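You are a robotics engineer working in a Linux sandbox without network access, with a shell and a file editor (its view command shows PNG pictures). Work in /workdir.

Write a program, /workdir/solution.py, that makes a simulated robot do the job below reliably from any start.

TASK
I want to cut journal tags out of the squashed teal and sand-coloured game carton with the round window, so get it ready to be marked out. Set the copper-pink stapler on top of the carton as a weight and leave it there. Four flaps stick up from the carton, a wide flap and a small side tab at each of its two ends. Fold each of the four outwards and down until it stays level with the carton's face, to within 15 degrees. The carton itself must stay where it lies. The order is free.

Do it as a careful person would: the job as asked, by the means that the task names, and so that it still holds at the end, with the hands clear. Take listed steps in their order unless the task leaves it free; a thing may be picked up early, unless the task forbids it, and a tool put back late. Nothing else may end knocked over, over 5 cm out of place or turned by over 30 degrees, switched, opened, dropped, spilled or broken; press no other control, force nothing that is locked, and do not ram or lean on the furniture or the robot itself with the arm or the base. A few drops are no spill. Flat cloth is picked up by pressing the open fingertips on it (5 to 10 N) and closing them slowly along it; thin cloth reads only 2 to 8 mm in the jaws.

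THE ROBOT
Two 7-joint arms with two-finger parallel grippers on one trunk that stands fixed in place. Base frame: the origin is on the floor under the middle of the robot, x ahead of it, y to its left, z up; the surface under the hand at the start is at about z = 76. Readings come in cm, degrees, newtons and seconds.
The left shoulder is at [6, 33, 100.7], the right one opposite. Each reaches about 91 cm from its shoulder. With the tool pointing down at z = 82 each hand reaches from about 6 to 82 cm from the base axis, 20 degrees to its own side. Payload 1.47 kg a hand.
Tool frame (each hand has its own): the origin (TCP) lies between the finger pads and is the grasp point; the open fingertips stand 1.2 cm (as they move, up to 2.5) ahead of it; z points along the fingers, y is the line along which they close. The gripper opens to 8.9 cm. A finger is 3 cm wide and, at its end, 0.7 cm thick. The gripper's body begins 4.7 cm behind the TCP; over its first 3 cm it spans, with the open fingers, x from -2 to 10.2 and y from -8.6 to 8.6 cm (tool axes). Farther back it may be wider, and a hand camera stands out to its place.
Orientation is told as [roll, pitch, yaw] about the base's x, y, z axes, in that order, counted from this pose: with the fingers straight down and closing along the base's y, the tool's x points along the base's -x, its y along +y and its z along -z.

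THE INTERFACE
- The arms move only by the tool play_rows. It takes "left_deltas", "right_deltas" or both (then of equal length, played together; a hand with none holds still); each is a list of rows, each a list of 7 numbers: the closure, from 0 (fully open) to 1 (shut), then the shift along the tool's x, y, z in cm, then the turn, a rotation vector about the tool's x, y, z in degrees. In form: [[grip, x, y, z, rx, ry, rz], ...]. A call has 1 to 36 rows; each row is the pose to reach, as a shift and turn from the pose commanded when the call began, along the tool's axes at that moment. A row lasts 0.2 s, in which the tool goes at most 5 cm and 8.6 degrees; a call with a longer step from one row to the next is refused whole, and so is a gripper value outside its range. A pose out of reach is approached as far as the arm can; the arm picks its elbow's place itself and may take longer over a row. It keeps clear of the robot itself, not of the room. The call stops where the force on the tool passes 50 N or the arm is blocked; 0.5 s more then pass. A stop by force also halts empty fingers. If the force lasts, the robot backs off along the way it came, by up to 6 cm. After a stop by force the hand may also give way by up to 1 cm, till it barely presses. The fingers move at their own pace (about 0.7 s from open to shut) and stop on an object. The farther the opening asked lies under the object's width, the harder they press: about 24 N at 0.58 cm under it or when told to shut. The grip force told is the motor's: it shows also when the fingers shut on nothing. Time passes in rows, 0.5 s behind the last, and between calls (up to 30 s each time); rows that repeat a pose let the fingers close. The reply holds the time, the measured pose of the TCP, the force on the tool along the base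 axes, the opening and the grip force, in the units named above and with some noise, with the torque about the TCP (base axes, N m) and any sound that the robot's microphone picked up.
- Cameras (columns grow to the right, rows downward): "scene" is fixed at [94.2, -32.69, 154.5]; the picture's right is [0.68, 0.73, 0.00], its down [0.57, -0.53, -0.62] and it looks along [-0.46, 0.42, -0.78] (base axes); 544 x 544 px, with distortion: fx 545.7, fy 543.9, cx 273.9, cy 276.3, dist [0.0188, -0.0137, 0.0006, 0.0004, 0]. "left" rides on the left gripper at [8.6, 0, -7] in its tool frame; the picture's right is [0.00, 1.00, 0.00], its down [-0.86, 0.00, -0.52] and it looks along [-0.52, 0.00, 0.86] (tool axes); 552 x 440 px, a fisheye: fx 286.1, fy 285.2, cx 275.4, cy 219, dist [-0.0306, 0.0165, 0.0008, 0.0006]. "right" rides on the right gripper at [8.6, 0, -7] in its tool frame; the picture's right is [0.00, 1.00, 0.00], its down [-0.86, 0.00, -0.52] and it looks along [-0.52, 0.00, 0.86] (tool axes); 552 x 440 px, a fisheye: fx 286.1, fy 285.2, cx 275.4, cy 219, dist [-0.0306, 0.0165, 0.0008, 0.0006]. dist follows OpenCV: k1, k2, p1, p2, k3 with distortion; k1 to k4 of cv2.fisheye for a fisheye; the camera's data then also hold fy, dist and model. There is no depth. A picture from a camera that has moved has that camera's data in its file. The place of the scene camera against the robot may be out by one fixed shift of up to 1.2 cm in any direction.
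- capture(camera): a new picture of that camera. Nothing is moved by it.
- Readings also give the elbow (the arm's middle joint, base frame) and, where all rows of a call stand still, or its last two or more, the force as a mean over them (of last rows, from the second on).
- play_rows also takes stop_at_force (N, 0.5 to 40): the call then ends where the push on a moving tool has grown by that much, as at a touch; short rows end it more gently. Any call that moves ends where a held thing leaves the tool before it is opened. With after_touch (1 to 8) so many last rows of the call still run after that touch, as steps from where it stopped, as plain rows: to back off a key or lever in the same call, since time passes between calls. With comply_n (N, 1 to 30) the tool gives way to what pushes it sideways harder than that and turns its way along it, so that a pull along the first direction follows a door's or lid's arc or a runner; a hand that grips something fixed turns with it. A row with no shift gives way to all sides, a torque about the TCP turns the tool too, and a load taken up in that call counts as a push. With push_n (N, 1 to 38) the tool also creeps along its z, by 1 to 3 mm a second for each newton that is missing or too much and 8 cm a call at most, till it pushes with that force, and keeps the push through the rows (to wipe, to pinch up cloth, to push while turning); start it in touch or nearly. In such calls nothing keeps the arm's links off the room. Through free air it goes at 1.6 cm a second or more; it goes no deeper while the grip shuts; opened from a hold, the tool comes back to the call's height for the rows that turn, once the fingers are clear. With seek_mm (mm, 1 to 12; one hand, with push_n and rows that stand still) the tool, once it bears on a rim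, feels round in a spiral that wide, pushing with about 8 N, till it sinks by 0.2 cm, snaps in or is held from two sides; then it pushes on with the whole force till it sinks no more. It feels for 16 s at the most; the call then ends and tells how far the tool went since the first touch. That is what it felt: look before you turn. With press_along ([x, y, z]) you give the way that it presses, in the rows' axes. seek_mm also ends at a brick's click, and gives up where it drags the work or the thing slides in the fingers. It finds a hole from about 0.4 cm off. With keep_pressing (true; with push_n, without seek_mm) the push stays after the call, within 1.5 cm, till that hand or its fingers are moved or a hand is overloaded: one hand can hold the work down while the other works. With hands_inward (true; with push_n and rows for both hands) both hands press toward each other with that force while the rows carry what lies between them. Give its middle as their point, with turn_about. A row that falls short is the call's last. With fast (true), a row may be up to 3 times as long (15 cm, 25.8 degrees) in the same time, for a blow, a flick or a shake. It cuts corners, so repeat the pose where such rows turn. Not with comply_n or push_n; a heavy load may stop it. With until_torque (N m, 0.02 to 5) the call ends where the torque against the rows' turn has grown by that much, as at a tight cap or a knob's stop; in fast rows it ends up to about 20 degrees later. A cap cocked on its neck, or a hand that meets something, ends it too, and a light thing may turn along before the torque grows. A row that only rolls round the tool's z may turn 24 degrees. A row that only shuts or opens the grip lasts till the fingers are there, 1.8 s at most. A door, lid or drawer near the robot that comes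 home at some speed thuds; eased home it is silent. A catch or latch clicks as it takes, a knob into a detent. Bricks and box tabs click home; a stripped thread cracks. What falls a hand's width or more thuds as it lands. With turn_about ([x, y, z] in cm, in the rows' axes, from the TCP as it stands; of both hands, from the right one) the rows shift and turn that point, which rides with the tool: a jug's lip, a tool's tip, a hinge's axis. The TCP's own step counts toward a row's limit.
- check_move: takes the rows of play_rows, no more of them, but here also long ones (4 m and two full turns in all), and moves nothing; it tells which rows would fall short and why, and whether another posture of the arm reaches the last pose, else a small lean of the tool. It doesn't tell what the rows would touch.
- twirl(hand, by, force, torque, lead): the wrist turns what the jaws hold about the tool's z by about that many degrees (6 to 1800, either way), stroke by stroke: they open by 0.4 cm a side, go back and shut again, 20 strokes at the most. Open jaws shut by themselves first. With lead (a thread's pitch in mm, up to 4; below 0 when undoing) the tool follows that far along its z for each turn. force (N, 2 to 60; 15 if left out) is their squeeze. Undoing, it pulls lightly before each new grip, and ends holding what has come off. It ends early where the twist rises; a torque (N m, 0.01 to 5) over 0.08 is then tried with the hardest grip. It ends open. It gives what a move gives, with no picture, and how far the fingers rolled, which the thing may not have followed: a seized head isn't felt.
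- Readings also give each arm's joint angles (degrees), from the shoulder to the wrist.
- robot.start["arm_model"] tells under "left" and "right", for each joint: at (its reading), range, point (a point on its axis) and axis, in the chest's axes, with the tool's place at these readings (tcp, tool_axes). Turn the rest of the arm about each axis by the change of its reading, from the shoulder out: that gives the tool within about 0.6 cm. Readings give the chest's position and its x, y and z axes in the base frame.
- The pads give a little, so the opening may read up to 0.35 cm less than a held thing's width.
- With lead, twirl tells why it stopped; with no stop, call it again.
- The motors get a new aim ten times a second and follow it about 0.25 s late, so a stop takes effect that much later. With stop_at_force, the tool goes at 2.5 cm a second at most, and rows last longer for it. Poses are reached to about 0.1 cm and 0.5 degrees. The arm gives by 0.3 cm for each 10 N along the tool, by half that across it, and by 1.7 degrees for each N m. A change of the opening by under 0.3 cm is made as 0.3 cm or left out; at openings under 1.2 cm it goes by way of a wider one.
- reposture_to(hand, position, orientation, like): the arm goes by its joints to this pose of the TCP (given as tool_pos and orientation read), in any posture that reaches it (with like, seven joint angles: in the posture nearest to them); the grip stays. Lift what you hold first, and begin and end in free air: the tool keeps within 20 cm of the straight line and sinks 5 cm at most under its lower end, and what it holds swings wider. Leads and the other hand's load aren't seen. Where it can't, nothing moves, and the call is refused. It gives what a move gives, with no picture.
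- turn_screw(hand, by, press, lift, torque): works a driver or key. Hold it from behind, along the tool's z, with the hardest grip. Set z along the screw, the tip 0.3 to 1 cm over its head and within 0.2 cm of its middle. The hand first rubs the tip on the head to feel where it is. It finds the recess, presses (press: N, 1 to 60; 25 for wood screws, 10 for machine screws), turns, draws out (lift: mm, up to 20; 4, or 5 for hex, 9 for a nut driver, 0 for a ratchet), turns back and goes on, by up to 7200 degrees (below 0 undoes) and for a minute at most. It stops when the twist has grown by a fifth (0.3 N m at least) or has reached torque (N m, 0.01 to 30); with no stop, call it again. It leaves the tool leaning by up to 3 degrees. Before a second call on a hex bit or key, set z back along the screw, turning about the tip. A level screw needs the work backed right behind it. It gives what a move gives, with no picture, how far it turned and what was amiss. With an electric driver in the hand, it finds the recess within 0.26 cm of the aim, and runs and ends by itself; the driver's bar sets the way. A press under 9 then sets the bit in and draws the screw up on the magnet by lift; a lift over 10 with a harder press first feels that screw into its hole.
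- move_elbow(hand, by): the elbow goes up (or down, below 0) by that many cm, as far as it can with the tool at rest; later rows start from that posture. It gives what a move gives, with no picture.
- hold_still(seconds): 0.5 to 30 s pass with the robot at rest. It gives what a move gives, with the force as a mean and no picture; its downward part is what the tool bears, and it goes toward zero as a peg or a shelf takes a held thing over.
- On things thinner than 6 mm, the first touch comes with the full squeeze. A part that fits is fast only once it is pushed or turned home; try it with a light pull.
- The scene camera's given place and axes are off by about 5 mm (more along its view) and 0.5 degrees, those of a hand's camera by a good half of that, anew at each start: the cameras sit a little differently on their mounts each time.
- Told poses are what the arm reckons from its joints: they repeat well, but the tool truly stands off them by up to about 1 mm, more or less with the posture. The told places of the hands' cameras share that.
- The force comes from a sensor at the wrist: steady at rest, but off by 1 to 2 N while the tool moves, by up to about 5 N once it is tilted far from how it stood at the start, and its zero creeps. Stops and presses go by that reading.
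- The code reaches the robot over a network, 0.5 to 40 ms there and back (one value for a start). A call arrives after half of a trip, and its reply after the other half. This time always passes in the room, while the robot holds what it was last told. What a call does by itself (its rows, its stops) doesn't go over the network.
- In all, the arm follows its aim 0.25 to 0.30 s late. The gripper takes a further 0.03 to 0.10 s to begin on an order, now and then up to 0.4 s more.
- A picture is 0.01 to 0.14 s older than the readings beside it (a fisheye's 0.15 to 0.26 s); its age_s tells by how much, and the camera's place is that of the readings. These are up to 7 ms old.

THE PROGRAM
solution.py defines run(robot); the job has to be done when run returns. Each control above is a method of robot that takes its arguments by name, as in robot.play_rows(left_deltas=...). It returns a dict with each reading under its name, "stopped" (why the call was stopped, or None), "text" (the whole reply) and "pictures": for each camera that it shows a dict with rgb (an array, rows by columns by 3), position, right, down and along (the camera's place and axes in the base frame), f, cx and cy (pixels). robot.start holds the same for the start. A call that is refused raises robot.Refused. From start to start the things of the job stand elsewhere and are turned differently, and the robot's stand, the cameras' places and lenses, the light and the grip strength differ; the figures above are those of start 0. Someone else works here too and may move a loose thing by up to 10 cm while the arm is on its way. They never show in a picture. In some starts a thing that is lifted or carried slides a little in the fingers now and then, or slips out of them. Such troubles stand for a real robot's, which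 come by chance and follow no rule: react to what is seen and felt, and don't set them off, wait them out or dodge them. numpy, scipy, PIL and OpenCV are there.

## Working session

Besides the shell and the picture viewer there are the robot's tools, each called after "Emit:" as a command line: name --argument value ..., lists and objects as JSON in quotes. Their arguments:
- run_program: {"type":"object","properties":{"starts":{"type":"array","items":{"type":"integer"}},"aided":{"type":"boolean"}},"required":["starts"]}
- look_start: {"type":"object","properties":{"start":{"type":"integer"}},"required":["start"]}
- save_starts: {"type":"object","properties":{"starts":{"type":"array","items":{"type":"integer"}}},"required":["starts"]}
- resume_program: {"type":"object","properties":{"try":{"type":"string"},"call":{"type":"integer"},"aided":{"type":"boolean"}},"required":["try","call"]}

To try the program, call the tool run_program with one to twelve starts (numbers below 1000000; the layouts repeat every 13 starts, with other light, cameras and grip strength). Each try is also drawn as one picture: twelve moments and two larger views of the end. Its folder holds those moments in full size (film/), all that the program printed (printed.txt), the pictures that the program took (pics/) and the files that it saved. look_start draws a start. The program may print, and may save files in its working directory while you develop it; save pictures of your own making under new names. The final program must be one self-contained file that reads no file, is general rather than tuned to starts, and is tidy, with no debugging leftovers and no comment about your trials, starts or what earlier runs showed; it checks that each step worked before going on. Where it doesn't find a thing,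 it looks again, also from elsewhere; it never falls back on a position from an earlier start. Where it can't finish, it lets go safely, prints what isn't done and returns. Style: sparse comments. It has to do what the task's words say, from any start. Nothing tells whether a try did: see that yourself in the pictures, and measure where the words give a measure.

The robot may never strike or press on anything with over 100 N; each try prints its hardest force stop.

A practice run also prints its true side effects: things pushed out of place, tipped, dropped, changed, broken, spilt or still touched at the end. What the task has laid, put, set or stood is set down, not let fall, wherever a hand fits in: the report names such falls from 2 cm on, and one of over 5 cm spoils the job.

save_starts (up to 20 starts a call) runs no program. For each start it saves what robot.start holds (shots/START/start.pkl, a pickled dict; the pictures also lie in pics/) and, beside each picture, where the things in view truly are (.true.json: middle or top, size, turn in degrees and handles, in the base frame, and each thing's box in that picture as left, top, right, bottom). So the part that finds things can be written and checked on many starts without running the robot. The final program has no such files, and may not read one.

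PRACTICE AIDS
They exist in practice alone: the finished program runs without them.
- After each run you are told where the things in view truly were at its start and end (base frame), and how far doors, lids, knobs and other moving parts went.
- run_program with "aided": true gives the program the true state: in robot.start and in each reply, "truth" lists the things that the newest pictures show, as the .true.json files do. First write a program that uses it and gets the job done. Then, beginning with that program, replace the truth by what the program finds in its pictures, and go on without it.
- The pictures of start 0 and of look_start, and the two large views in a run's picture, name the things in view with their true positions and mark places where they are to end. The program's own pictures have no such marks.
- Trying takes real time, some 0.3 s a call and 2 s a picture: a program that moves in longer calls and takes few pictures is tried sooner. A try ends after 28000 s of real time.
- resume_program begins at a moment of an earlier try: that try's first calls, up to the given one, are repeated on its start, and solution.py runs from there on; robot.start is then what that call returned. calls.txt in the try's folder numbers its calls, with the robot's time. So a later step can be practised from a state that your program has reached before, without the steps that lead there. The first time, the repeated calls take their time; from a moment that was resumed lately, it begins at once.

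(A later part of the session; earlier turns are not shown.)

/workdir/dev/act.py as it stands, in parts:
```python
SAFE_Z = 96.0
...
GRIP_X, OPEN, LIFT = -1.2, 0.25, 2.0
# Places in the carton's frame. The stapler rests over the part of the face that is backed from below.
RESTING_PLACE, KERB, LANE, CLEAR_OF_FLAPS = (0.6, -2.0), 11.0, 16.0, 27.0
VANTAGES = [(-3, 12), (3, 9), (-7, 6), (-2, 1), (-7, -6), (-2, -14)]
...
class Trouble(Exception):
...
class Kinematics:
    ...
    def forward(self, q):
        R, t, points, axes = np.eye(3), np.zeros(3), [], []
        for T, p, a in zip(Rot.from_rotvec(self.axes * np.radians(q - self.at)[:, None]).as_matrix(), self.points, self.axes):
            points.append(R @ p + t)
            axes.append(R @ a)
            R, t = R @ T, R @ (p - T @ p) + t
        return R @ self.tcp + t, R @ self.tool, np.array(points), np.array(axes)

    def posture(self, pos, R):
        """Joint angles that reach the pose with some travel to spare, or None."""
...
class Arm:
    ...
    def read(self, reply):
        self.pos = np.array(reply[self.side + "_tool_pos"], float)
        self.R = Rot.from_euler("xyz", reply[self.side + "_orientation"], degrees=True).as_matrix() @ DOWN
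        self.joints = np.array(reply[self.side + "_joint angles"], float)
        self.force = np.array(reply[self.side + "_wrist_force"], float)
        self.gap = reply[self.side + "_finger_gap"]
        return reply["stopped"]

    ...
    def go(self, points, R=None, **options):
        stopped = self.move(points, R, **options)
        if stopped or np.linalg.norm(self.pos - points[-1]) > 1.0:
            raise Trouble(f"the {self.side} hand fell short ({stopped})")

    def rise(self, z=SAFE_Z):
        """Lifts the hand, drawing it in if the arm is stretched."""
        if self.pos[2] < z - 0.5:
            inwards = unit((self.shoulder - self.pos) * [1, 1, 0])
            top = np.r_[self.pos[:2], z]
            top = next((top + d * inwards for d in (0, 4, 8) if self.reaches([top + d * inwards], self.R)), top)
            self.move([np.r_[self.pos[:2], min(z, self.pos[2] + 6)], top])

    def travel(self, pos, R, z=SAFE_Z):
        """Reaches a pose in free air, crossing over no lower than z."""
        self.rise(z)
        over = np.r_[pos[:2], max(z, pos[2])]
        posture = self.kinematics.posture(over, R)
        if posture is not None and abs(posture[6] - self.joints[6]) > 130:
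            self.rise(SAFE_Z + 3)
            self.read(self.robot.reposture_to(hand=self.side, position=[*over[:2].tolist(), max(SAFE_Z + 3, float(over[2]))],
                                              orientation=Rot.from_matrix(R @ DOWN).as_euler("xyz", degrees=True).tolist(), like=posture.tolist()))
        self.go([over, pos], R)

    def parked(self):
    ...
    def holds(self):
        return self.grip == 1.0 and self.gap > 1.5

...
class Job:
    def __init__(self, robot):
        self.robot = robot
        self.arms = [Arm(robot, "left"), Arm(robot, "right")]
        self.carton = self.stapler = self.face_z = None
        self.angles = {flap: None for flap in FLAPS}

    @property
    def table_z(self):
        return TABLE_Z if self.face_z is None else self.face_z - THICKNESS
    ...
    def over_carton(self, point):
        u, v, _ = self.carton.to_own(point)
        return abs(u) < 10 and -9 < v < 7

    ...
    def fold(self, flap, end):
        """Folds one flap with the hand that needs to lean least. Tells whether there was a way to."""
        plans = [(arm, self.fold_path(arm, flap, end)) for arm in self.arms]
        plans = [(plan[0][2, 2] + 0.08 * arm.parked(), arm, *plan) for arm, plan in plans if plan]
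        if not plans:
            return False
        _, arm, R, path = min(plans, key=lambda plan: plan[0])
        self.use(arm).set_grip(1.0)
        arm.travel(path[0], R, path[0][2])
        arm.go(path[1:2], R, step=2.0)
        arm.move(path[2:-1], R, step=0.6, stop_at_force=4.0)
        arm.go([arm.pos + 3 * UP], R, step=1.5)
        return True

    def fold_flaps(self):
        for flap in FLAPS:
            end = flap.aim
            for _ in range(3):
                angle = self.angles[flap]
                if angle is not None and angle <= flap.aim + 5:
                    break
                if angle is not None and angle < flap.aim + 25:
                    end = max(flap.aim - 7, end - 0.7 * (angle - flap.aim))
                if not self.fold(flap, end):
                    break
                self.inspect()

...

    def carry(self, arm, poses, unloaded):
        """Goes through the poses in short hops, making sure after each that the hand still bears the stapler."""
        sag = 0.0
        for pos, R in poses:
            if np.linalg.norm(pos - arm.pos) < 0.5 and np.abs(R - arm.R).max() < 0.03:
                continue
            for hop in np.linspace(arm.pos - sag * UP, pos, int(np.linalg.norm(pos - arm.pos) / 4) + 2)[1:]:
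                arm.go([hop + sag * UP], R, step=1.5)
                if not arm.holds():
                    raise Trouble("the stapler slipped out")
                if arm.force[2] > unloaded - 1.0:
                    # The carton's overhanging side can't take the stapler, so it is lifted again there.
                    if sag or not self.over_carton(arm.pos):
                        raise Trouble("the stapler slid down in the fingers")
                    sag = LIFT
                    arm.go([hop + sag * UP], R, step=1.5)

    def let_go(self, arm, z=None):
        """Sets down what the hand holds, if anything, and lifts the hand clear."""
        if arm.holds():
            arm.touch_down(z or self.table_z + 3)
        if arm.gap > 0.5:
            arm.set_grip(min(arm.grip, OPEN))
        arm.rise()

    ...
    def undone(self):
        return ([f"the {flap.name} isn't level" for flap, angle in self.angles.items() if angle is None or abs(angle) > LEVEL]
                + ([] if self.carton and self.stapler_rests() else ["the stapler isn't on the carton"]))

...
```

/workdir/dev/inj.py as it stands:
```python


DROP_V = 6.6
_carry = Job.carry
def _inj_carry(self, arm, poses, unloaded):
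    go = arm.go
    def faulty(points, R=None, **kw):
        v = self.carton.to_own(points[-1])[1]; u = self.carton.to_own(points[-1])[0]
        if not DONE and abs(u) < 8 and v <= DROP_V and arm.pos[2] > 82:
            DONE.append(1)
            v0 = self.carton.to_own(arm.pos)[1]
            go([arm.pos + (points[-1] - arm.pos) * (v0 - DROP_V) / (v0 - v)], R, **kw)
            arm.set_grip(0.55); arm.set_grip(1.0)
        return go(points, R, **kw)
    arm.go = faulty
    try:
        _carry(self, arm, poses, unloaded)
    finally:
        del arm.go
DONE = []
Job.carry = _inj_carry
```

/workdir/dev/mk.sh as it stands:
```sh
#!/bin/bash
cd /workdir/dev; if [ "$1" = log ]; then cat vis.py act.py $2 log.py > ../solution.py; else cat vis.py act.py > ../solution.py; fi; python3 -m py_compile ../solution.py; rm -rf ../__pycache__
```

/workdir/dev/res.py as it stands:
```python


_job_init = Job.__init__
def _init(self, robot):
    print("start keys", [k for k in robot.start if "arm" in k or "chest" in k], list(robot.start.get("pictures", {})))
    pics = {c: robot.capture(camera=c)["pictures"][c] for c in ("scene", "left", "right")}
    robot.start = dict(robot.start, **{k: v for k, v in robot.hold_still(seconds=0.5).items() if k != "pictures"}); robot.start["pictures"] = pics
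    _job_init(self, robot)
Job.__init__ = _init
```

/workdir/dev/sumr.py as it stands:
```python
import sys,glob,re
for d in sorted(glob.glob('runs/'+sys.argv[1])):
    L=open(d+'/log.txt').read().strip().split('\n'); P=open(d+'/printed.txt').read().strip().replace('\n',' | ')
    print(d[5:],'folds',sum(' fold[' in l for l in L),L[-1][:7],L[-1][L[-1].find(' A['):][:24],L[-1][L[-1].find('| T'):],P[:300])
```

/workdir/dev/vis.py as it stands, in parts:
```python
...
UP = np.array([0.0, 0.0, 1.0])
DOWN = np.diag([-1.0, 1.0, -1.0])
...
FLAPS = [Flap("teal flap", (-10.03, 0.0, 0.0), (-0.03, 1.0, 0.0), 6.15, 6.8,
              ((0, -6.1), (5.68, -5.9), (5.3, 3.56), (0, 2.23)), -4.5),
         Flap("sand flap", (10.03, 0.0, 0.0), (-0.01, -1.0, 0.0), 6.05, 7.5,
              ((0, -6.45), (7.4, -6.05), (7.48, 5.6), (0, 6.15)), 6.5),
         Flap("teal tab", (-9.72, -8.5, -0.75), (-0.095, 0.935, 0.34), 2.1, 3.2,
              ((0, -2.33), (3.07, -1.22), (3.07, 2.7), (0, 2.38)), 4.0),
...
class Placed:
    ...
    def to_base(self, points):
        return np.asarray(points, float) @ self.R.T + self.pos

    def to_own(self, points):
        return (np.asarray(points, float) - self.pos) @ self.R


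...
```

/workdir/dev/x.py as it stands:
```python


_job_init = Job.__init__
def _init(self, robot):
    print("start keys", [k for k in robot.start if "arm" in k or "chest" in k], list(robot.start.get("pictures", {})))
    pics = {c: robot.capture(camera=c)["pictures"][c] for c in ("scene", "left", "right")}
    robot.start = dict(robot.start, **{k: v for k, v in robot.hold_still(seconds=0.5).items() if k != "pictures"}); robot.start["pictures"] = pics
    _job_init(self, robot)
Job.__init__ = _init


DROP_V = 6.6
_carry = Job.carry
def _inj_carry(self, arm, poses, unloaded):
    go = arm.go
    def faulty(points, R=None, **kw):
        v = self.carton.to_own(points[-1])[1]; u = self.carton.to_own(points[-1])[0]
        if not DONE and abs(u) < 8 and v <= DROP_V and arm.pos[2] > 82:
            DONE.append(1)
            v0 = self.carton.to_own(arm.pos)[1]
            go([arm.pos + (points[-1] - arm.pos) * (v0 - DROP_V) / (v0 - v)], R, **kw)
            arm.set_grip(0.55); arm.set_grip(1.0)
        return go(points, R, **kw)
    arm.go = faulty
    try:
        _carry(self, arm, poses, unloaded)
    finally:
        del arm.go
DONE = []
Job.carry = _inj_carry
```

View /workdir/runs/016_start56/film.png

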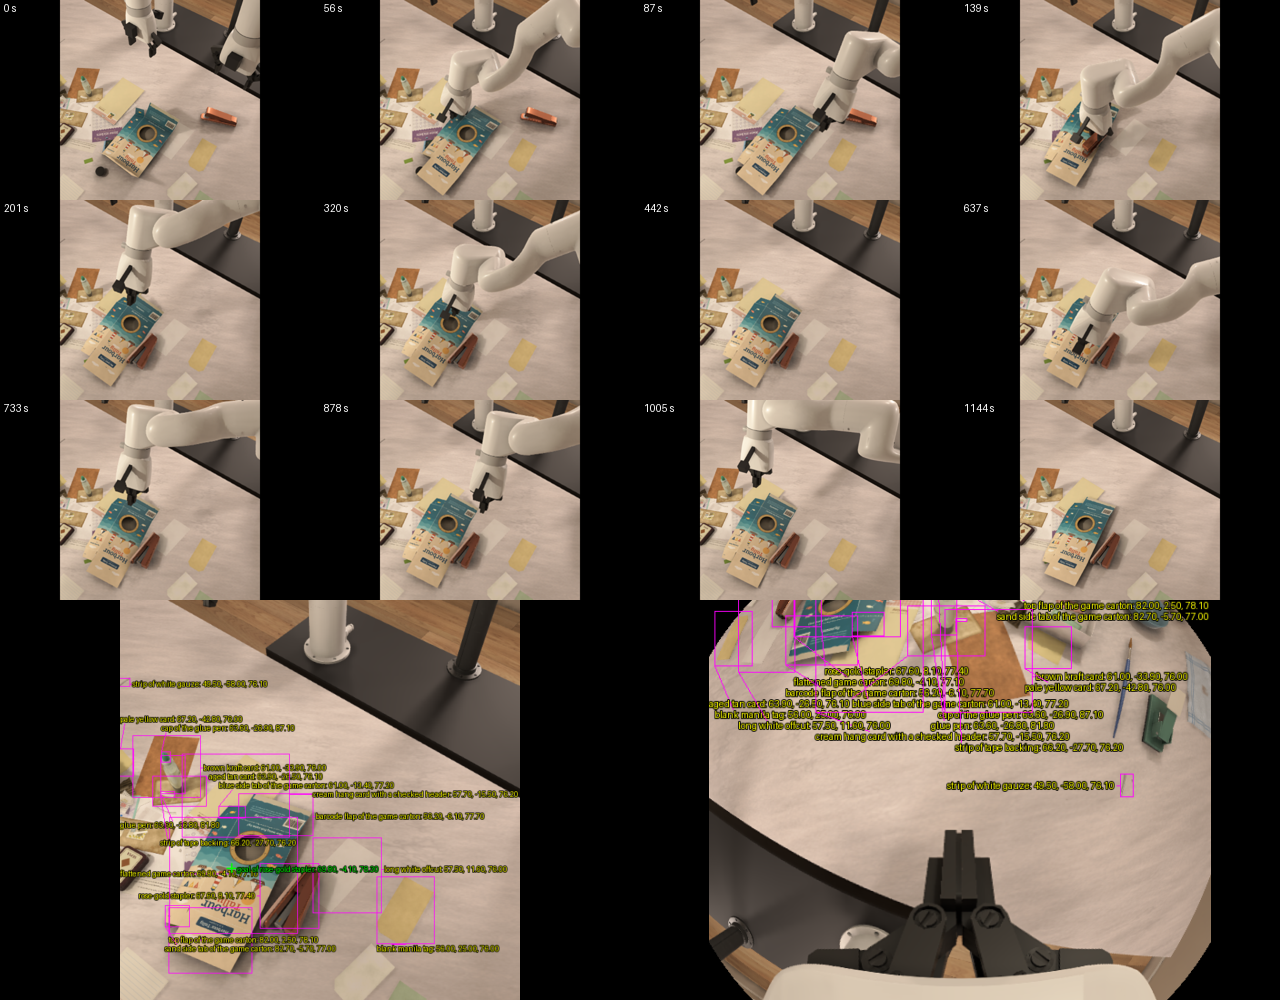

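```bash
cd /workdir/dev; python3 - <<'E'
a=open('act.py').read()
def sub(s,old,new):
    assert s.count(old)==1,(old,s.count(old)); return s.replace(old,new)
old=a[a.index('    def carry(self'):a.index('    def let_go(')]
new='''    def carry(self, arm, poses, unloaded):
        """Goes through the poses in short hops, making sure after each that the hand still bears the stapler."""
        for pos, R in poses:
            if np.linalg.norm(pos - arm.pos) < 0.5 and np.abs(R - arm.R).max() < 0.03:
                continue
            for hop in np.linspace(arm.pos, pos, int(np.linalg.norm(pos - arm.pos) / 4) + 2)[1:]:
                arm.go([hop], R, step=1.5)
                if not arm.holds():
                    raise Trouble("the stapler slipped out")
                if arm.force[2] > unloaded - 1.0:
                    self.leave_overhang(arm)
                    raise Trouble("the stapler slid down in the fingers")

    def leave_overhang(self, arm):
        """The carton's overhanging side can't bear the stapler, so from there it is taken back over the table."""
        u, v, z = self.carton.to_own(arm.pos)
        if abs(u) < 12 and 0 < v < KERB + 1:
            arm.go(self.carton.to_base([[u, v, z + LIFT], [u, LANE, z + LIFT]]), step=1.5)

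'''
a=sub(a,old,new)
a=sub(a,'''                if angle is not None and angle <= flap.aim + 5:
                    break
''','''                if flap in self.folded if angle is None else angle <= flap.aim + 5:
                    break
''')
a=sub(a,'''        arm.go([arm.pos + 3 * UP], R, step=1.5)
        return True
''','''        arm.go([arm.pos + 3 * UP], R, step=1.5)
        self.folded.add(flap)
        return True
''')
a=sub(a,'''        self.angles = {flap: None for flap in FLAPS}

    @property''','''        self.angles = {flap: None for flap in FLAPS}
        self.folded = set()

    @property''')
open('act.py','w').write(a)
E
sed -i 's/^    _job_init(self, robot)$/    _job_init(self, robot); self.folded = set(FLAPS)/; /start keys/d' res.py
cat res.py inj.py > x.py; ./mk.sh log x.py
```

```text
(no output)
```

Emit:
resume_program --try "014_start56" --call 47 --aided true

```text
start 56: the program ran to its end; ended at 220 s after 96 calls; force stops 0; side effects: none; picture: runs/017_start56/film.png
truly, at the start (base frame, cm): rose-gold stapler middle [40.2, 21.8, 77.4], turned -65.0 degrees; flattened game carton middle [67.4, 3.8, 77.0], turned -90.0 degrees; barcode flap of the game carton middle [55.4, 5.4, 80.7], turned to 70.0 degrees (shut -5.0, open 150.0); blue side tab of the game carton middle [57.7, -3.4, 78.6], turned to 70.0 degrees (shut -5.0, open 150.0); top flap of the game carton middle [78.1, 7.1, 81.4], turned to 70.0 degrees (shut -5.0, open 150.0); sand side tab of the game carton middle [78.6, -1.6, 78.6], turned to 70.0 degrees (shut -5.0, open 150.0); stapler arm middle [40.6, 21.1, 80.7], turned to -0.0 degrees (shut 0.0, open 7.0); staple magazine middle [40.3, 21.8, 78.6], turned to -0.0 degrees (shut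 0.0, open 4.0); cream hang card with a checked header middle [57.7, -15.5, 76.2], turned -85.0 degrees; cap of the glue pen middle [63.5, -26.9, 87.1], turned -116.0 degrees; plain white card middle [60.3, -14.3, 76.0], turned -97.0 degrees; glue pen middle [63.6, -26.8, 81.8], turned -116.0 degrees; windmill postage stamp middle [65.3, -12.3, 76.3], turned -86.0 degrees; blank manila tag middle [56.0, 25.0, 76.0], turned -84.0 degrees; plum-headed sticker card sealed in its sleeve middle [67.4, -12.3, 76.1], turned -132.0 degrees; long white offcut middle [57.4, 13.6, 76.0], turned -89.0 degrees
truly, at the end (base frame, cm): rose-gold stapler middle [68.0, 0.4, 79.4], turned 5.0 degrees; flattened game carton middle [67.4, 0.1, 77.0], turned -89.0 degrees; barcode flap of the game carton middle [53.7, 1.3, 77.6], turned to 6.9 degrees (shut -5.0, open 150.0); blue side tab of the game carton middle [56.7, -7.0, 77.3], turned to 6.0 degrees (shut -5.0, open 150.0); top flap of the game carton middle [80.7, 3.7, 78.1], turned to -0.9 degrees (shut -5.0, open 150.0); sand side tab of the game carton middle [79.5, -4.4, 77.2], turned to -1.5 degrees (shut -5.0, open 150.0); cap of the glue pen middle [63.6, -26.9, 87.1], turned -116.0 degrees; strip of white gauze middle [49.5, -58.0, 76.1], its own corners [[47.3, -51.0, 76.1], [48.1, -65.5, 76.0], [51.7, -65.3, 76.0], [50.7, -50.6, 76.2]], 96% lying open; blank manila tag middle [56.0, 25.1, 76.0], turned -84.0 degrees; glue pen middle [63.6, -26.8, 81.8], turned -116.0 degrees; brown kraft card middle [61.0, -33.9, 76.0], turned -56.0 degrees; aged tan card middle [63.9, -26.5, 76.1], turned -134.0 degrees; pale yellow card middle [67.2, -42.8, 76.0], turned -96.0 degrees; cream hang card with a checked header middle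 [57.7, -15.5, 76.2], turned -85.0 degrees; strip of tape backing middle [66.2, -27.7, 76.2], its own corners [[65.3, -26.6, 76.3], [66.3, -29.2, 76.2], [67.1, -29.0, 76.2], [65.9, -26.2, 76.3]], 100% lying open; plain white card middle [60.3, -14.3, 76.0], turned -97.0 degrees
truly, parts that move: barcode flap of the game carton turns from -5 (shut) to 150 (open) degrees: 70 at the start, 6.9 to 70 on the way, 6.9 at the end; blue side tab of the game carton turns from -5 (shut) to 150 (open) degrees: 70 at the start, 6 to 70 on the way, 6 at the end; top flap of the game carton turns from -5 (shut) to 150 (open) degrees: 70 at the start, -0.9 to 70 on the way, -0.9 at the end; sand side tab of the game carton turns from -5 (shut) to 150 (open) degrees: 70 at the start, -1.5 to 70 on the way, -1.5 at the end; stapler arm turns from 0 (shut) to 7 (open) degrees: -0 at the start, -0 to -0 on the way, -0 at the end; staple magazine turns from 0 (shut) to 4 (open) degrees: -0 at the start, -0 to 0.5 on the way, -0 at the end
Setback: the stapler slid down in the fingers
```

```bash
cd /workdir/dev; python3 - <<'E'
a=open('act.py').read()
def sub(s,old,new):
    assert s.count(old)==1,(old,s.count(old)); return s.replace(old,new)
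a=sub(a,'''            for hop in np.linspace(arm.pos, pos, int(np.linalg.norm(pos - arm.pos) / 4) + 2)[1:]:
''','''            hops = int(np.linalg.norm(pos - arm.pos) / (2 if self.over_carton(pos) else 4)) + 1
            for hop in np.linspace(arm.pos, pos, hops + 1)[1:]:
''')
open('act.py','w').write(a)
E
sed -i 's/^DROP_V = .*/DROP_V = 4.6/' inj.py; cat res.py inj.py > x.py; ./mk.sh log x.py
```

```text
(no output)
```

Emit:
resume_program --try "014_start56" --call 47 --aided true

```text
start 56: the program ran to its end; ended at 271 s after 160 calls; force stops 0; side effects: game carton was pushed out of place; picture: runs/018_start56/film.png
truly, at the start (base frame, cm): rose-gold stapler middle [40.2, 21.8, 77.4], turned -65.0 degrees; flattened game carton middle [67.4, 3.8, 77.0], turned -90.0 degrees; barcode flap of the game carton middle [55.4, 5.4, 80.7], turned to 70.0 degrees (shut -5.0, open 150.0); blue side tab of the game carton middle [57.7, -3.4, 78.6], turned to 70.0 degrees (shut -5.0, open 150.0); top flap of the game carton middle [78.1, 7.1, 81.4], turned to 70.0 degrees (shut -5.0, open 150.0); sand side tab of the game carton middle [78.6, -1.6, 78.6], turned to 70.0 degrees (shut -5.0, open 150.0); stapler arm middle [40.6, 21.1, 80.7], turned to -0.0 degrees (shut 0.0, open 7.0); staple magazine middle [40.3, 21.8, 78.6], turned to -0.0 degrees (shut 0.0, open 4.0); cream hang card with a checked header middle [57.7, -15.5, 76.2], turned -85.0 degrees; cap of the glue pen middle [63.5, -26.9, 87.1], turned -116.0 degrees; plain white card middle [60.3, -14.3, 76.0], turned -97.0 degrees; glue pen middle [63.6, -26.8, 81.8], turned -116.0 degrees; windmill postage stamp middle [65.3, -12.3, 76.3], turned -86.0 degrees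; blank manila tag middle [56.0, 25.0, 76.0], turned -84.0 degrees; plum-headed sticker card sealed in its sleeve middle [67.4, -12.3, 76.1], turned -132.0 degrees; long white offcut middle [57.4, 13.6, 76.0], turned -89.0 degrees
truly, at the end (base frame, cm): rose-gold stapler middle [67.8, 7.2, 77.4], turned -3.0 degrees; flattened game carton middle [65.9, -4.8, 77.1], turned -102.0 degrees; barcode flap of the game carton middle [52.8, -0.7, 77.6], turned to 8.1 degrees (shut -5.0, open 150.0); blue side tab of the game carton middle [53.9, -9.5, 77.3], turned to 6.1 degrees (shut -5.0, open 150.0); top flap of the game carton middle [79.7, -4.2, 78.4], turned to 0.4 degrees (shut -5.0, open 150.0); sand side tab of the game carton middle [76.8, -11.9, 77.5], turned to 3.2 degrees (shut -5.0, open 150.0); cap of the glue pen middle [63.6, -26.9, 87.1], turned -116.0 degrees; strip of white gauze middle [49.5, -58.0, 76.1], its own corners [[47.3, -51.0, 76.1], [48.1, -65.5, 76.0], [51.7, -65.3, 76.0], [50.7, -50.6, 76.2]], 96% lying open; blank manila tag middle [56.0, 25.0, 76.0], turned -84.0 degrees; glue pen middle [63.6, -26.8, 81.8], turned -116.0 degrees; brown kraft card middle [61.0, -33.9, 76.0], turned -56.0 degrees; aged tan card middle [63.9, -26.5, 76.1], turned -134.0 degrees; pale yellow card middle [67.2, -42.8, 76.0], turned -96.0 degrees; cream hang card with a checked header middle [57.7, -15.5, 76.2], turned -85.0 degrees; strip of tape backing middle [66.2, -27.7, 76.2], its own corners [[65.3, -26.5, 76.3], [66.3, -29.2, 76.2], [67.1, -29.0, 76.2], [65.9, -26.2, 76.3]], 100% lying open; blank sage tag middle [71.0, 34.0, 76.0], turned -86.0 degrees
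truly, parts that move: barcode flap of the game carton turns from -5 (shut) to 150 (open) degrees: 70 at the start, 7.5 to 70 on the way, 8.1 at the end; blue side tab of the game carton turns from -5 (shut) to 150 (open) degrees: 70 at the start, 6.1 to 70 on the way, 6.1 at the end; top flap of the game carton turns from -5 (shut) to 150 (open) degrees: 70 at the start, 0.1 to 70 on the way, 0.4 at the end; sand side tab of the game carton turns from -5 (shut) to 150 (open) degrees: 70 at the start, 3.2 to 70 on the way, 3.2 at the end; stapler arm turns from 0 (shut) to 7 (open) degrees: -0 at the start, -0 to -0 on the way, -0 at the end; staple magazine turns from 0 (shut) to 4 (open) degrees: -0 at the start, -0 to 0.1 on the way, -0 at the end
Setback: the stapler slid down in the fingers
   STOP 165.2 play_rows stopped in row 4 (left hand): the held thing left the tool; the commanded pose is now the measured one
Setback: the stapler slipped out
Setback: it found no way there; nothing moved
Setback: it found no way there; nothing moved
Setback: the stapler couldn't be made out from close by
Setback: the stapler couldn't be made out from close by
Setback: it found no way there; nothing moved
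Setback: it found no way there; nothing moved
Not done: the stapler isn't on the carton
```

```bash
cd /workdir/dev; awk '$1>125 || /EXC/' runs/018_start56/log.txt | head -62 | sed 's/ M\[[^]]*\]//; s/ arm-\?0.0//; s/^ *//' | cut -c1-165
```

```text
EXC carry Trouble('the stapler slid down in the fingers')
EXC move_stapler Trouble('the stapler slid down in the fingers')
127.4 inspect[] C[67.26, 6.02, 77.92, 4.12] A[-4, 8, 5, 8] SNone | T[-4, 6, 6, 3] c[67.2, 6.2] s[41.1, 23.1, 77.4] 4.0 0
131.3 locate_stapler[] S[41.1, 23.41, 76.02, 2.47] | T[-4, 6, 6, 3] c[67.2, 6.2] s[41.1, 23.1, 77.4] 4.0 0
132.8 locate_stapler[] S[41.02, 23.44, 76.02, 1.97] | T[-4, 6, 6, 3] c[67.2, 6.2] s[41.1, 23.1, 77.4] 4.0 0
138.5 line_up[] S[40.9, 23.29, 76.02, 363.89] | T[-4, 6, 6, 3] c[67.2, 6.2] s[41.1, 23.1, 77.4] 4.0 0
139.8 pick_up play tcp[39.66, 23.15, 85.97] gap6.72 F[0.3, 0.0, -0.2] inhand[0.5, 0.2, 8.7] z77.4 tilt0
143.6 pick_up play tcp[39.67, 23.24, 78.96] gap6.72 F[0.3, 0.0, -0.5] inhand[1.2, 0.2, 1.7] z77.4 tilt0
143.6 pick_up capt tcp[39.67, 23.24, 78.96] gap6.72 F[0.3, 0.0, -0.5] inhand[1.2, 0.2, 1.7] z77.4 tilt0
145.7 pick_up play tcp[39.67, 23.24, 78.98] gap2.8 F[-0.5, -0.7, 0.1] inhand[1.3, -0.1, 1.7] z77.4 tilt0
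145.7 pick_up['left'] S[40.9, 23.29, 76.02, 363.89] | T[-4, 6, 6, 3] c[67.2, 6.2] s[41.1, 23.4, 77.4] 4.0 0
146.8 carry play tcp[39.72, 23.2, 80.9] gap2.8 F[0.3, 0.0, -2.7] inhand[1.2, -0.0, 1.6] z79.4 tilt0
148.2 carry play tcp[43.46, 22.34, 80.9] gap2.8 F[0.1, -0.3, -2.9] inhand[1.3, -0.1, 1.6] z79.4 tilt0
149.6 carry play tcp[47.22, 21.45, 80.92] gap2.8 F[0.4, 0.0, -2.6] inhand[1.2, -0.1, 1.7] z79.4 tilt0
150.9 carry play tcp[50.89, 20.52, 80.94] gap2.8 F[0.3, 0.0, -2.9] inhand[1.3, -0.1, 1.7] z79.4 tilt0
152.3 carry play tcp[54.69, 19.6, 80.86] gap2.8 F[0.5, -0.1, -2.6] inhand[1.3, -0.1, 1.7] z79.3 tilt0
153.7 carry play tcp[58.43, 18.7, 80.92] gap2.8 F[0.5, -0.3, -2.7] inhand[1.2, -0.1, 1.7] z79.4 tilt0
155.0 carry play tcp[62.1, 17.88, 80.97] gap2.8 F[-0.1, -0.1, -2.6] inhand[1.2, -0.0, 1.7] z79.4 tilt0
156.4 carry play tcp[65.93, 16.95, 80.85] gap2.8 F[0.3, -0.2, -2.9] inhand[1.2, -0.1, 1.7] z79.3 tilt0
157.6 carry play tcp[65.86, 16.85, 83.17] gap2.8 F[0.5, 0.2, -2.4] inhand[1.2, -0.0, 1.7] z81.6 tilt1
158.7 carry play tcp[65.98, 15.06, 83.18] gap2.8 F[0.3, 0.2, -2.3] inhand[1.2, -0.0, 1.7] z81.6 tilt0
159.9 carry play tcp[66.14, 13.18, 83.12] gap2.8 F[0.3, 0.1, -2.5] inhand[1.3, -0.1, 1.7] z81.6 tilt0
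161.1 carry play tcp[66.21, 11.33, 83.18] gap2.8 F[0.2, 0.5, -2.6] inhand[1.2, -0.1, 1.7] z81.6 tilt0
162.0 carry play tcp[66.3, 10.55, 83.2] gap2.8 F[0.5, 0.2, -3.1] inhand[1.2, -0.1, 1.7] z81.6 tilt0
163.8 carry play tcp[66.3, 10.56, 83.2] gap4.03 F[0.1, 0.1, -0.5] inhand[0.9, 1.0, 5.2] z78.1 tilt21
165.2 carry play tcp[66.32, 10.58, 83.18] gap0.0 F[0.2, 0.1, -0.3] inhand[0.6, 3.5, 5.9] z77.4 tilt90
166.1 carry play tcp[66.42, 9.51, 83.18] gap0.0 F[0.2, -0.3, -0.6] inhand[0.6, 2.4, 5.9] z77.4 tilt90
EXC carry Trouble('the stapler slipped out')
166.1 carry['left', np.float64(-0.5)] SNone | T[32, 6, 6, 3] c[65.7, -2.4] s[67.8, 7.2, 77.4] -3.0 90
EXC move_stapler Trouble('the stapler slipped out')
166.1 move_stapler[] SNone | T[32, 6, 6, 3] c[65.7, -2.4] s[67.8, 7.2, 77.4] -3.0 90
167.7 let_go['left'] SNone | T[32, 6, 6, 3] c[65.7, -2.4] s[67.8, 7.2, 77.4] -3.0 90
167.7 let_go['right'] SNone | T[32, 6, 6, 3] c[65.7, -2.4] s[67.8, 7.2, 77.4] -3.0 90
171.2 inspect[] C[66.14, -2.6, 77.92, 352.51] A[31, 8, 2, 9] S[66.91, 8.67, 76.02, 12.06] | T[32, 6, 6, 3] c[65.7, -2.4] s[67.8, 7.2, 77.4] -3.0 90
180.8 fold['teal flap', -4.5]
185.8 inspect[] C[66.21, -2.63, 77.92, 352.61] A[-5, 8, 4, 10] S[66.67, 8.53, 76.02, -159.14] | T[-4, 6, 6, 3] c[65.7, -2.4] s[67.8, 7.2, 77.4] -3.0 90
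EXC fold Refused('it found no way there; nothing moved')
193.2 fold['sand tab', np.float64(-0.1999999999999993)]
193.2 let_go['left'] S[66.67, 8.53, 76.02, -159.14] | T[-4, 6, 6, 3] c[65.7, -2.4] s[67.8, 7.2, 77.4] -3.0 90
193.2 let_go['right'] S[66.67, 8.53, 76.02, -159.14] | T[-4, 6, 6, 3] c[65.7, -2.4] s[67.8, 7.2, 77.4] -3.0 90
197.8 inspect[] C[66.2, -2.59, 77.92, 352.6] A[-4, 8, 4, 10] S[66.65, 8.48, 76.02, -159.1] | T[-4, 6, 6, 3] c[65.7, -2.4] s[67.8, 7.2, 77.4] -3.0 90
EXC fold Refused('it found no way there; nothing moved')
202.4 fold['sand tab', np.float64(-0.1999999999999993)]
202.4 let_go['left'] S[66.65, 8.48, 76.02, -159.1] | T[-4, 6, 6, 3] c[65.7, -2.4] s[67.8, 7.2, 77.4] -3.0 90
202.4 let_go['right'] S[66.65, 8.48, 76.02, -159.1] | T[-4, 6, 6, 3] c[65.7, -2.4] s[67.8, 7.2, 77.4] -3.0 90
207.1 inspect[] C[66.18, -2.59, 77.92, 352.59] A[-4, 8, 4, 9] S[66.62, 8.49, 76.02, -158.79] | T[-4, 6, 6, 3] c[65.7, -2.4] s[67.8, 7.2, 77.4] -3.0 90
207.1 locate_stapler[] S[65.83, 8.2, 76.02, 12.66] | T[-4, 6, 6, 3] c[65.7, -2.4] s[67.8, 7.2, 77.4] -3.0 90
EXC line_up Trouble("the stapler couldn't be made out from close by")
225.0 line_up[] S[66.3, 8.97, 76.02, 194.76] | T[-4, 6, 6, 3] c[65.7, -2.4] s[67.8, 7.2, 77.4] -3.0 90
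EXC move_stapler Trouble("the stapler couldn't be made out from close by")
225.0 move_stapler[] S[66.3, 8.97, 76.02, 194.76] | T[-4, 6, 6, 3] c[65.7, -2.4] s[67.8, 7.2, 77.4] -3.0 90
226.5 let_go['left'] S[66.3, 8.97, 76.02, 194.76] | T[-4, 6, 6, 3] c[65.7, -2.4] s[67.8, 7.2, 77.4] -3.0 90
226.5 let_go['right'] S[66.3, 8.97, 76.02, 194.76] | T[-4, 6, 6, 3] c[65.7, -2.4] s[67.8, 7.2, 77.4] -3.0 90
232.3 inspect[] C[66.18, -2.65, 77.92, 352.54] A[-4, 8, 4, 9] S[66.6, 8.46, 76.02, -159.16] | T[-4, 6, 6, 3] c[65.7, -2.4] s[67.8, 7.2, 77.4] -3.0 90
232.3 locate_stapler[] S[65.88, 8.22, 76.02, 12.59] | T[-4, 6, 6, 3] c[65.7, -2.4] s[67.8, 7.2, 77.4] -3.0 90
EXC line_up Trouble("the stapler couldn't be made out from close by")
250.2 line_up[] S[66.35, 9.03, 76.02, 195.19] | T[-4, 6, 6, 3] c[65.7, -2.4] s[67.8, 7.2, 77.4] -3.0 90
EXC move_stapler Trouble("the stapler couldn't be made out from close by")
250.2 move_stapler[] S[66.35, 9.03, 76.02, 195.19] | T[-4, 6, 6, 3] c[65.7, -2.4] s[67.8, 7.2, 77.4] -3.0 90
251.8 let_go['left'] S[66.35, 9.03, 76.02, 195.19] | T[-4, 6, 6, 3] c[65.7, -2.4] s[67.8, 7.2, 77.4] -3.0 90
251.8 let_go['right'] S[66.35, 9.03, 76.02, 195.19] | T[-4, 6, 6, 3] c[65.7, -2.4] s[67.8, 7.2, 77.4] -3.0 90
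257.4 inspect[] C[66.21, -2.63, 77.92, 352.58] A[-4, 8, 4, 10] S[66.61, 8.48, 76.02, -159.02] | T[-4, 6, 6, 3] c[65.7, -2.4] s[67.8, 7.2, 77.4] -3.0 90
```

```bash
cd /workdir/dev; awk '$1<=126 && $1>108' runs/018_start56/log.txt | grep -v EXC| sed 's/ arm-\?0.0//; s/^ *//' | cut -c1-150 | head -14; grep -l "slid\|slipped" runs/01[0-4]*/printed.txt
```

```text
108.9 pick_up play tcp[39.77, 22.96, 78.85] gap6.72 F[0.3, -0.3, -0.3] M[0.04, 0.04, 0.01] inhand[1.1, 0.1, 1.6] z77.4 tilt0
108.9 pick_up capt tcp[39.77, 22.96, 78.85] gap6.72 F[0.3, -0.3, -0.3] M[0.04, 0.04, 0.01] inhand[1.1, 0.1, 1.6] z77.4 tilt0
110.9 pick_up play tcp[39.79, 22.99, 78.85] gap2.8 F[0.2, -0.2, -0.2] M[0.11, 0.09, 0.0] inhand[1.0, -0.0, 1.6] z77.4 tilt0
110.9 pick_up['left'] S[40.27, 21.91, 76.02, 295.12] | T[-4, 6, 6, 3] c[67.2, 6.2] s[40.3, 21.9, 77.4] -65.0 0
112.1 carry play tcp[39.75, 22.99, 80.96] gap2.8 F[0.2, -0.1, -2.7] M[0.03, 0.03, 0.0] inhand[1.1, -0.0, 1.6] z79.5 tilt0
114.9 carry play tcp[39.8, 22.97, 81.01] gap2.75 F[1.5, -0.5, -0.2] M[0.0, -0.04, -0.02] inhand[0.9, -0.0, 3.7] z77.4 tilt0
114.9 carry['left', np.float64(-0.3)] SNone | T[-4, 6, 6, 3] c[67.2, 6.2] s[41.1, 23.1, 77.4] 4.0 0
114.9 move_stapler[] SNone | T[-4, 6, 6, 3] c[67.2, 6.2] s[41.1, 23.1, 77.4] 4.0 0
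115.9 let_go play tcp[39.75, 22.98, 81.03] gap2.75 F[0.0, 0.1, -1.5] M[-0.02, 0.02, 0.01] inhand[1.0, -0.0, 3.7] z77.5 tilt0
116.9 let_go play tcp[39.75, 22.98, 81.04] gap2.75 F[0.0, 0.2, -1.0] M[0.0, 0.0, 0.02] inhand[1.0, -0.0, 3.7] z77.5 tilt0
117.9 let_go play tcp[39.72, 22.99, 81.05] gap2.75 F[-0.3, 0.0, -1.4] M[0.04, -0.03, 0.03] inhand[1.0, -0.0, 3.7] z77.5 tilt0
119.9 let_go play tcp[39.83, 23.02, 80.97] gap6.69 F[0.5, -0.4, -0.3] M[0.05, 0.07, 0.01] inhand[0.9, 0.0, 3.7] z77.4 tilt0
121.7 let_go['left'] SNone | T[-4, 6, 6, 3] c[67.2, 6.2] s[41.1, 23.1, 77.4] 4.0 0
121.7 let_go['right'] SNone | T[-4, 6, 6, 3] c[67.2, 6.2] s[41.1, 23.1, 77.4] 4.0 0
runs/012_start33/printed.txt
runs/012_start38/printed.txt
```

```bash
cd /workdir/dev; python3 - <<'E'
a=open('act.py').read()
def sub(s,old,new):
    assert s.count(old)==1,(old,s.count(old)); return s.replace(old,new)
old=a[a.index('    def carry(self'):a.index('    def let_go(')]
new='''    def carry(self, arm, poses, unloaded):
        """Goes through the poses in short hops, making sure after each that the hand still bears the stapler."""
        for pos, R in poses:
            if np.linalg.norm(pos - arm.pos) < 0.5 and np.abs(R - arm.R).max() < 0.03:
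                continue
            # No halt over the carton's overhanging side, where the stapler couldn't be set down.
            hops = 1 if self.over_carton(pos) else int(np.linalg.norm(pos - arm.pos) / 4) + 1
            for hop in np.linspace(arm.pos, pos, hops + 1)[1:]:
                arm.go([hop], R, step=2.0)
                if not arm.holds():
                    raise Trouble("the stapler slipped out")
                if arm.force[2] > unloaded - 1.0:
                    raise Trouble("the stapler slid down in the fingers")

'''
a=sub(a,old,new)
a=sub(a,'(0.6, -2.0), 11.0, 16.0, 27.0','(0.6, -2.0), 12.0, 16.0, 27.0')
a=sub(a,'''            self.rise(SAFE_Z + 3)
            self.read(self.robot.reposture_to(hand=self.side, position=[*over[:2].tolist(), max(SAFE_Z + 3, float(over[2]))],
                                              orientation=Rot.from_matrix(R @ DOWN).as_euler("xyz", degrees=True).tolist(), like=posture.tolist()))
        self.go([over, pos], R)
''','''            self.swing_round(np.r_[over[:2], max(SAFE_Z + 3, over[2])], R, posture)
        self.go([over, pos], R)

    def swing_round(self, pos, R, posture):
        """Turns the wrist the way that its joint allows."""
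        self.rise(SAFE_Z + 3)
        orientation = Rot.from_matrix(R @ DOWN).as_euler("xyz", degrees=True)
        try:
            self.read(self.robot.reposture_to(hand=self.side, position=pos.tolist(), orientation=orientation.tolist(), like=posture.tolist()))
        except self.robot.Refused:
            halfway = np.r_[self.joints[:6], (self.joints[6] + posture[6]) / 2]
            self.go([self.pos], self.kinematics.forward(halfway)[1])
''')
a=sub(a,'''                if flap in self.folded if angle is None else angle <= flap.aim + 5:
                    break
''','''                finished = flap in self.folded if angle is None else angle <= flap.aim + 5
                if finished:
                    break
''')
a=sub(a,'''f"the {flap.name} isn't level"''','''f"the {flap.name} isn't seen level"''')
open('act.py','w').write(a)
E
cat > norep.py <<'E'


_swing = Arm.swing_round
class _NoRep:
    def __init__(self, r): self._r = r
    def __getattr__(self, k):
        if k == "reposture_to":
            def f(**kw): raise self._r.Refused("test")
            return f
        return getattr(self._r, k)
def _sw(self, *a):
    r = self.robot; self.robot = _NoRep(r)
    try: _swing(self, *a)
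    finally: self.robot = r
    print(self.side, "fallback", self.joints)
Arm.swing_round = _sw
E
./mk.sh log norep.py
```

```text
(no output)
```

Emit:
run_program --starts '[63,64]' --aided true

```text
start 63: the program ran to its end; ended at 195 s after 115 calls; force stops 0; side effects: none; picture: runs/019_start63/film.png
truly, at the start (base frame, cm): rose-gold stapler middle [40.1, -9.9, 77.4], turned 158.0 degrees; flattened game carton middle [72.4, -1.2, 77.0], turned -90.0 degrees; barcode flap of the game carton middle [60.4, 0.4, 80.7], turned to 70.0 degrees (shut -5.0, open 150.0); blue side tab of the game carton middle [62.7, -8.4, 78.6], turned to 70.0 degrees (shut -5.0, open 150.0); top flap of the game carton middle [83.1, 2.1, 81.4], turned to 70.0 degrees (shut -5.0, open 150.0); sand side tab of the game carton middle [83.6, -6.6, 78.6], turned to 70.0 degrees (shut -5.0, open 150.0); stapler arm middle [39.3, -9.7, 80.7], turned to -0.0 degrees (shut 0.0, open 7.0); staple magazine middle [40.0, -9.9, 78.6], turned to -0.0 degrees (shut 0.0, open 4.0); blank manila tag middle [61.0, 20.0, 76.0], turned -84.0 degrees; cap of the glue pen middle [68.5, -31.9, 87.1], turned -116.0 degrees; long white offcut middle [62.4, 8.6, 76.0], turned -89.0 degrees; cream hang card with a checked header middle [62.7, -20.5, 76.2], turned -85.0 degrees; plain white card middle [65.3, -19.3, 76.0], turned -97.0 degrees; glue pen middle [68.6, -31.8, 81.8], turned -116.0 degrees; blank ivory tag middle [75.0, 21.0, 76.0], turned -98.0 degrees; windmill postage stamp middle [70.3, -17.3, 76.3], turned -86.0 degrees
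truly, at the end (base frame, cm): rose-gold stapler middle [73.4, -1.2, 79.3], turned -177.0 degrees; flattened game carton middle [72.5, -1.2, 77.0], turned -90.0 degrees; barcode flap of the game carton middle [58.8, 0.4, 77.6], turned to 7.2 degrees (shut -5.0, open 150.0); blue side tab of the game carton middle [61.6, -8.0, 77.3], turned to 5.1 degrees (shut -5.0, open 150.0); top flap of the game carton middle [85.9, 2.2, 78.3], turned to 1.9 degrees (shut -5.0, open 150.0); sand side tab of the game carton middle [84.6, -6.0, 77.3], turned to 3.5 degrees (shut -5.0, open 150.0); cap of the glue pen middle [68.5, -31.9, 87.1], turned -116.0 degrees; glue pen middle [68.6, -31.8, 81.8], turned -116.0 degrees; brown kraft card middle [66.0, -38.9, 76.0], turned -56.0 degrees; strip of white gauze middle [54.5, -63.0, 76.1], its own corners [[52.3, -56.0, 76.1], [53.1, -70.5, 76.0], [56.7, -70.3, 76.0], [55.7, -55.6, 76.2]], 96% lying open; blank manila tag middle [61.0, 20.0, 76.0], turned -84.0 degrees; cream hang card with a checked header middle [62.7, -20.5, 76.2], turned -85.0 degrees; aged tan card middle [68.9, -31.5, 76.1], turned -135.0 degrees; plain white card middle [65.3, -19.3, 76.0], turned -97.0 degrees; strip of tape backing middle [71.2, -32.7, 76.2], its own corners [[70.3, -31.5, 76.3], [71.3, -34.2, 76.2], [72.1, -34.0, 76.2], [70.9, -31.2, 76.3]], 100% lying open
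truly, parts that move: barcode flap of the game carton turns from -5 (shut) to 150 (open) degrees: 70 at the start, 7.2 to 70 on the way, 7.2 at the end; blue side tab of the game carton turns from -5 (shut) to 150 (open) degrees: 70 at the start, 5.1 to 70 on the way, 5.1 at the end; top flap of the game carton turns from -5 (shut) to 150 (open) degrees: 70 at the start, 1.9 to 70 on the way, 1.9 at the end; sand side tab of the game carton turns from -5 (shut) to 150 (open) degrees: 70 at the start, 3.5 to 70 on the way, 3.5 at the end; stapler arm turns from 0 (shut) to 7 (open) degrees: -0 at the start, -0 to -0 on the way, -0 at the end; staple magazine turns from 0 (shut) to 4 (open) degrees: -0 at the start, -0 to 0.2 on the way, -0 at the end
left fallback [ 50.1 -14.1 -29.8 112.8  -7.1  79.7 -60.8]
right fallback [ 38.3 -44.7 -35.8 136.4 -24.6  83.2 -84.3]

start 64: the program ran to its end; ended at 170 s after 111 calls; force stops 0; side effects: none; picture: runs/019_start64/film.png
truly, at the start (base frame, cm): rose-gold stapler middle [24.9, -6.7, 77.4], turned -114.0 degrees; flattened game carton middle [67.4, -1.2, 77.0], turned -90.0 degrees; barcode flap of the game carton middle [55.4, 0.4, 80.7], turned to 70.0 degrees (shut -5.0, open 150.0); blue side tab of the game carton middle [57.7, -8.4, 78.6], turned to 70.0 degrees (shut -5.0, open 150.0); top flap of the game carton middle [78.1, 2.1, 81.4], turned to 70.0 degrees (shut -5.0, open 150.0); sand side tab of the game carton middle [78.6, -6.6, 78.6], turned to 70.0 degrees (shut -5.0, open 150.0); cap of the glue pen middle [63.5, -31.9, 87.1], turned -116.0 degrees; cream hang card with a checked header middle [57.7, -20.5, 76.2], turned -85.0 degrees; glue pen middle [63.6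, -31.8, 81.8], turned -116.0 degrees; plain white card middle [60.3, -19.3, 76.0], turned -97.0 degrees; windmill postage stamp middle [65.3, -17.3, 76.3], turned -86.0 degrees; aged tan card middle [63.9, -31.5, 76.1], turned -135.0 degrees; stapler arm middle [24.6, -7.4, 80.7], turned to -0.0 degrees (shut 0.0, open 7.0); plum-headed sticker card sealed in its sleeve middle [67.4, -17.3, 76.1], turned -132.0 degrees; brown kraft card middle [61.0, -38.9, 76.0], turned -56.0 degrees; strip of tape backing middle [66.2, -32.7, 76.2], its own corners [[65.3, -31.5, 76.3], [66.3, -34.2, 76.2], [67.1, -34.0, 76.2], [65.9, -31.2, 76.3]], 100% lying open
truly, at the end (base frame, cm): rose-gold stapler middle [68.1, -1.2, 79.3], turned -176.0 degrees; flattened game carton middle [67.3, -1.3, 77.0], turned -90.0 degrees; barcode flap of the game carton middle [53.7, 0.1, 77.6], turned to 7.5 degrees (shut -5.0, open 150.0); blue side tab of the game carton middle [56.6, -8.3, 77.3], turned to 7.8 degrees (shut -5.0, open 150.0); top flap of the game carton middle [80.8, 2.2, 78.0], turned to -2.5 degrees (shut -5.0, open 150.0); sand side tab of the game carton middle [79.5, -5.9, 77.2], turned to -1.0 degrees (shut -5.0, open 150.0); cap of the glue pen middle [63.5, -31.9, 87.1], turned -116.0 degrees; glue pen middle [63.6, -31.8, 81.8], turned -116.0 degrees; brown kraft card middle [61.0, -38.9, 76.0], turned -56.0 degrees; strip of white gauze middle [49.5, -63.0, 76.1], its own corners [[47.3, -56.0, 76.1], [48.1, -70.5, 76.0], [51.7, -70.3, 76.0], [50.7, -55.6, 76.2]], 96% lying open; blank manila tag middle [56.0, 20.0, 76.0], turned -84.0 degrees; cream hang card with a checked header middle [57.7, -20.5, 76.2], turned -85.0 degrees; aged tan card middle [63.9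, -31.5, 76.1], turned -135.0 degrees; strip of tape backing middle [66.2, -32.7, 76.2], its own corners [[65.3, -31.5, 76.3], [66.3, -34.2, 76.2], [67.1, -34.0, 76.2], [65.9, -31.2, 76.3]], 100% lying open; plain white card middle [60.3, -19.3, 76.0], turned -97.0 degrees; pale yellow card middle [67.2, -47.8, 76.0], turned -96.0 degrees
truly, parts that move: barcode flap of the game carton turns from -5 (shut) to 150 (open) degrees: 70 at the start, 7.5 to 70 on the way, 7.5 at the end; blue side tab of the game carton turns from -5 (shut) to 150 (open) degrees: 70 at the start, 7.8 to 70 on the way, 7.8 at the end; top flap of the game carton turns from -5 (shut) to 150 (open) degrees: 70 at the start, -2.5 to 70 on the way, -2.5 at the end; sand side tab of the game carton turns from -5 (shut) to 150 (open) degrees: 70 at the start, -1 to 70 on the way, -1 at the end; stapler arm turns from 0 (shut) to 7 (open) degrees: -0 at the start, -0 to -0 on the way, -0 at the end; staple magazine turns from 0 (shut) to 4 (open) degrees: -0 at the start, -0 to -0 on the way, -0 at the end
left fallback [ 29.8 -12.1  -4.1 114.5  -0.9  77.7 -54.4]
```

```bash
cd /workdir/dev; python3 sumr.py '019*'; grep -v "^      " runs/019_start64/log.txt | grep "fold\|inspect" | sed 's/ S\[[^]]*\]//; s/ s\[.*//' | cut -c1-130; grep -v "^      " runs/019_start63/log.txt | grep "fold\|inspect" | sed 's/ S\[[^]]*\]//; s/ s\[.*//; s/ C\[[^]]*\]//' | cut -c1-100 | tail -8
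```

```text
019_start63 folds 6  190.2   A[-3, 11, 4, 7] S[73.69 | T[-5, 8, 5, 4] c[72.3, 1.2] s[73.4, -1.2, 79.3] -177.0 1 left fallback [ 50.1 -14.1 -29.8 112.8  -7.1  79.7 -60.8] | right fallback [ 38.3 -44.7 -35.8 136.4 -24.6  83.2 -84.3]
019_start64 folds 6  165.8   A[-3, 8, 6, 4] S[67.9,  | T[-4, 4, 8, -1] c[67.1, 1.1] s[68.1, -1.2, 79.3] -176.0 1 left fallback [ 29.8 -12.1  -4.1 114.5  -0.9  77.7 -54.4]
  14.4 inspect[] C[67.07, 0.84, 77.2, 4.2] A[58, 75, 72, 69] | T[58, 76, 70, 70] c[67.2, 1.2]
  32.8 fold['teal flap', -4.5]
  37.7 inspect[] C[67.05, 0.82, 77.91, 4.18] A[-4, 75, 72, 69] | T[-4, 76, 70, 70] c[67.2, 1.2]
  49.0 fold['sand flap', 6.5]
  54.2 inspect[] C[67.11, 0.86, 77.91, 3.89] A[-4, 12, 72, 68] | T[-4, 8, 70, 70] c[67.3, 1.2]
  61.5 fold['sand flap', np.float64(2.6500000000000004)]
  66.8 inspect[] C[67.13, 0.85, 77.91, 3.83] A[-4, 8, 72, 69] | T[-4, 4, 70, 70] c[67.3, 1.2]
  75.2 fold['teal tab', 4.0]
  80.5 inspect[] C[67.03, 0.82, 77.91, 3.41] A[-3, 7, 5, 69] | T[-4, 4, 8, 70] c[67.2, 1.2]
  90.2 fold['sand tab', 4.0]
  95.8 inspect[] C[66.92, 0.75, 77.91, 4.16] A[-3, 7, 5, 16] | T[-4, 4, 8, 12] c[67.1, 1.2]
 103.6 fold['sand tab', -3.0]
 108.9 inspect[] C[66.9, 0.79, 77.91, 4.17] A[-3, 8, 6, 5] | T[-4, 4, 8, -1] c[67.1, 1.2]
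 165.8 inspect[] C[66.96, 0.71, 77.91, 4.11] A[-3, 8, 6, 4] | T[-4, 4, 8, -1] c[67.1, 1.1]
  67.6 inspect[] A[-4, 10, 12, 69] | T[-5, 8, 13, 70] c[72.3, 1.2]
  75.5 fold['teal tab', np.float64(-1.5999999999999996)]
  80.9 inspect[] A[-4, 10, 4, 69] | T[-5, 8, 5, 70] c[72.3, 1.2]
 102.1 fold['sand tab', 4.0]
 112.5 inspect[] A[-4, 10, 4, 12] | T[-5, 8, 5, 8] c[72.3, 1.2]
 127.0 fold['sand tab', np.float64(-1.5999999999999996)]
 136.9 inspect[] A[-5, 10, 4, 8] | T[-5, 8, 5, 4] c[72.3, 1.2]
 190.2 inspect[] A[-3, 11, 4, 7] | T[-5, 8, 5, 4] c[72.3, 1.2]
```

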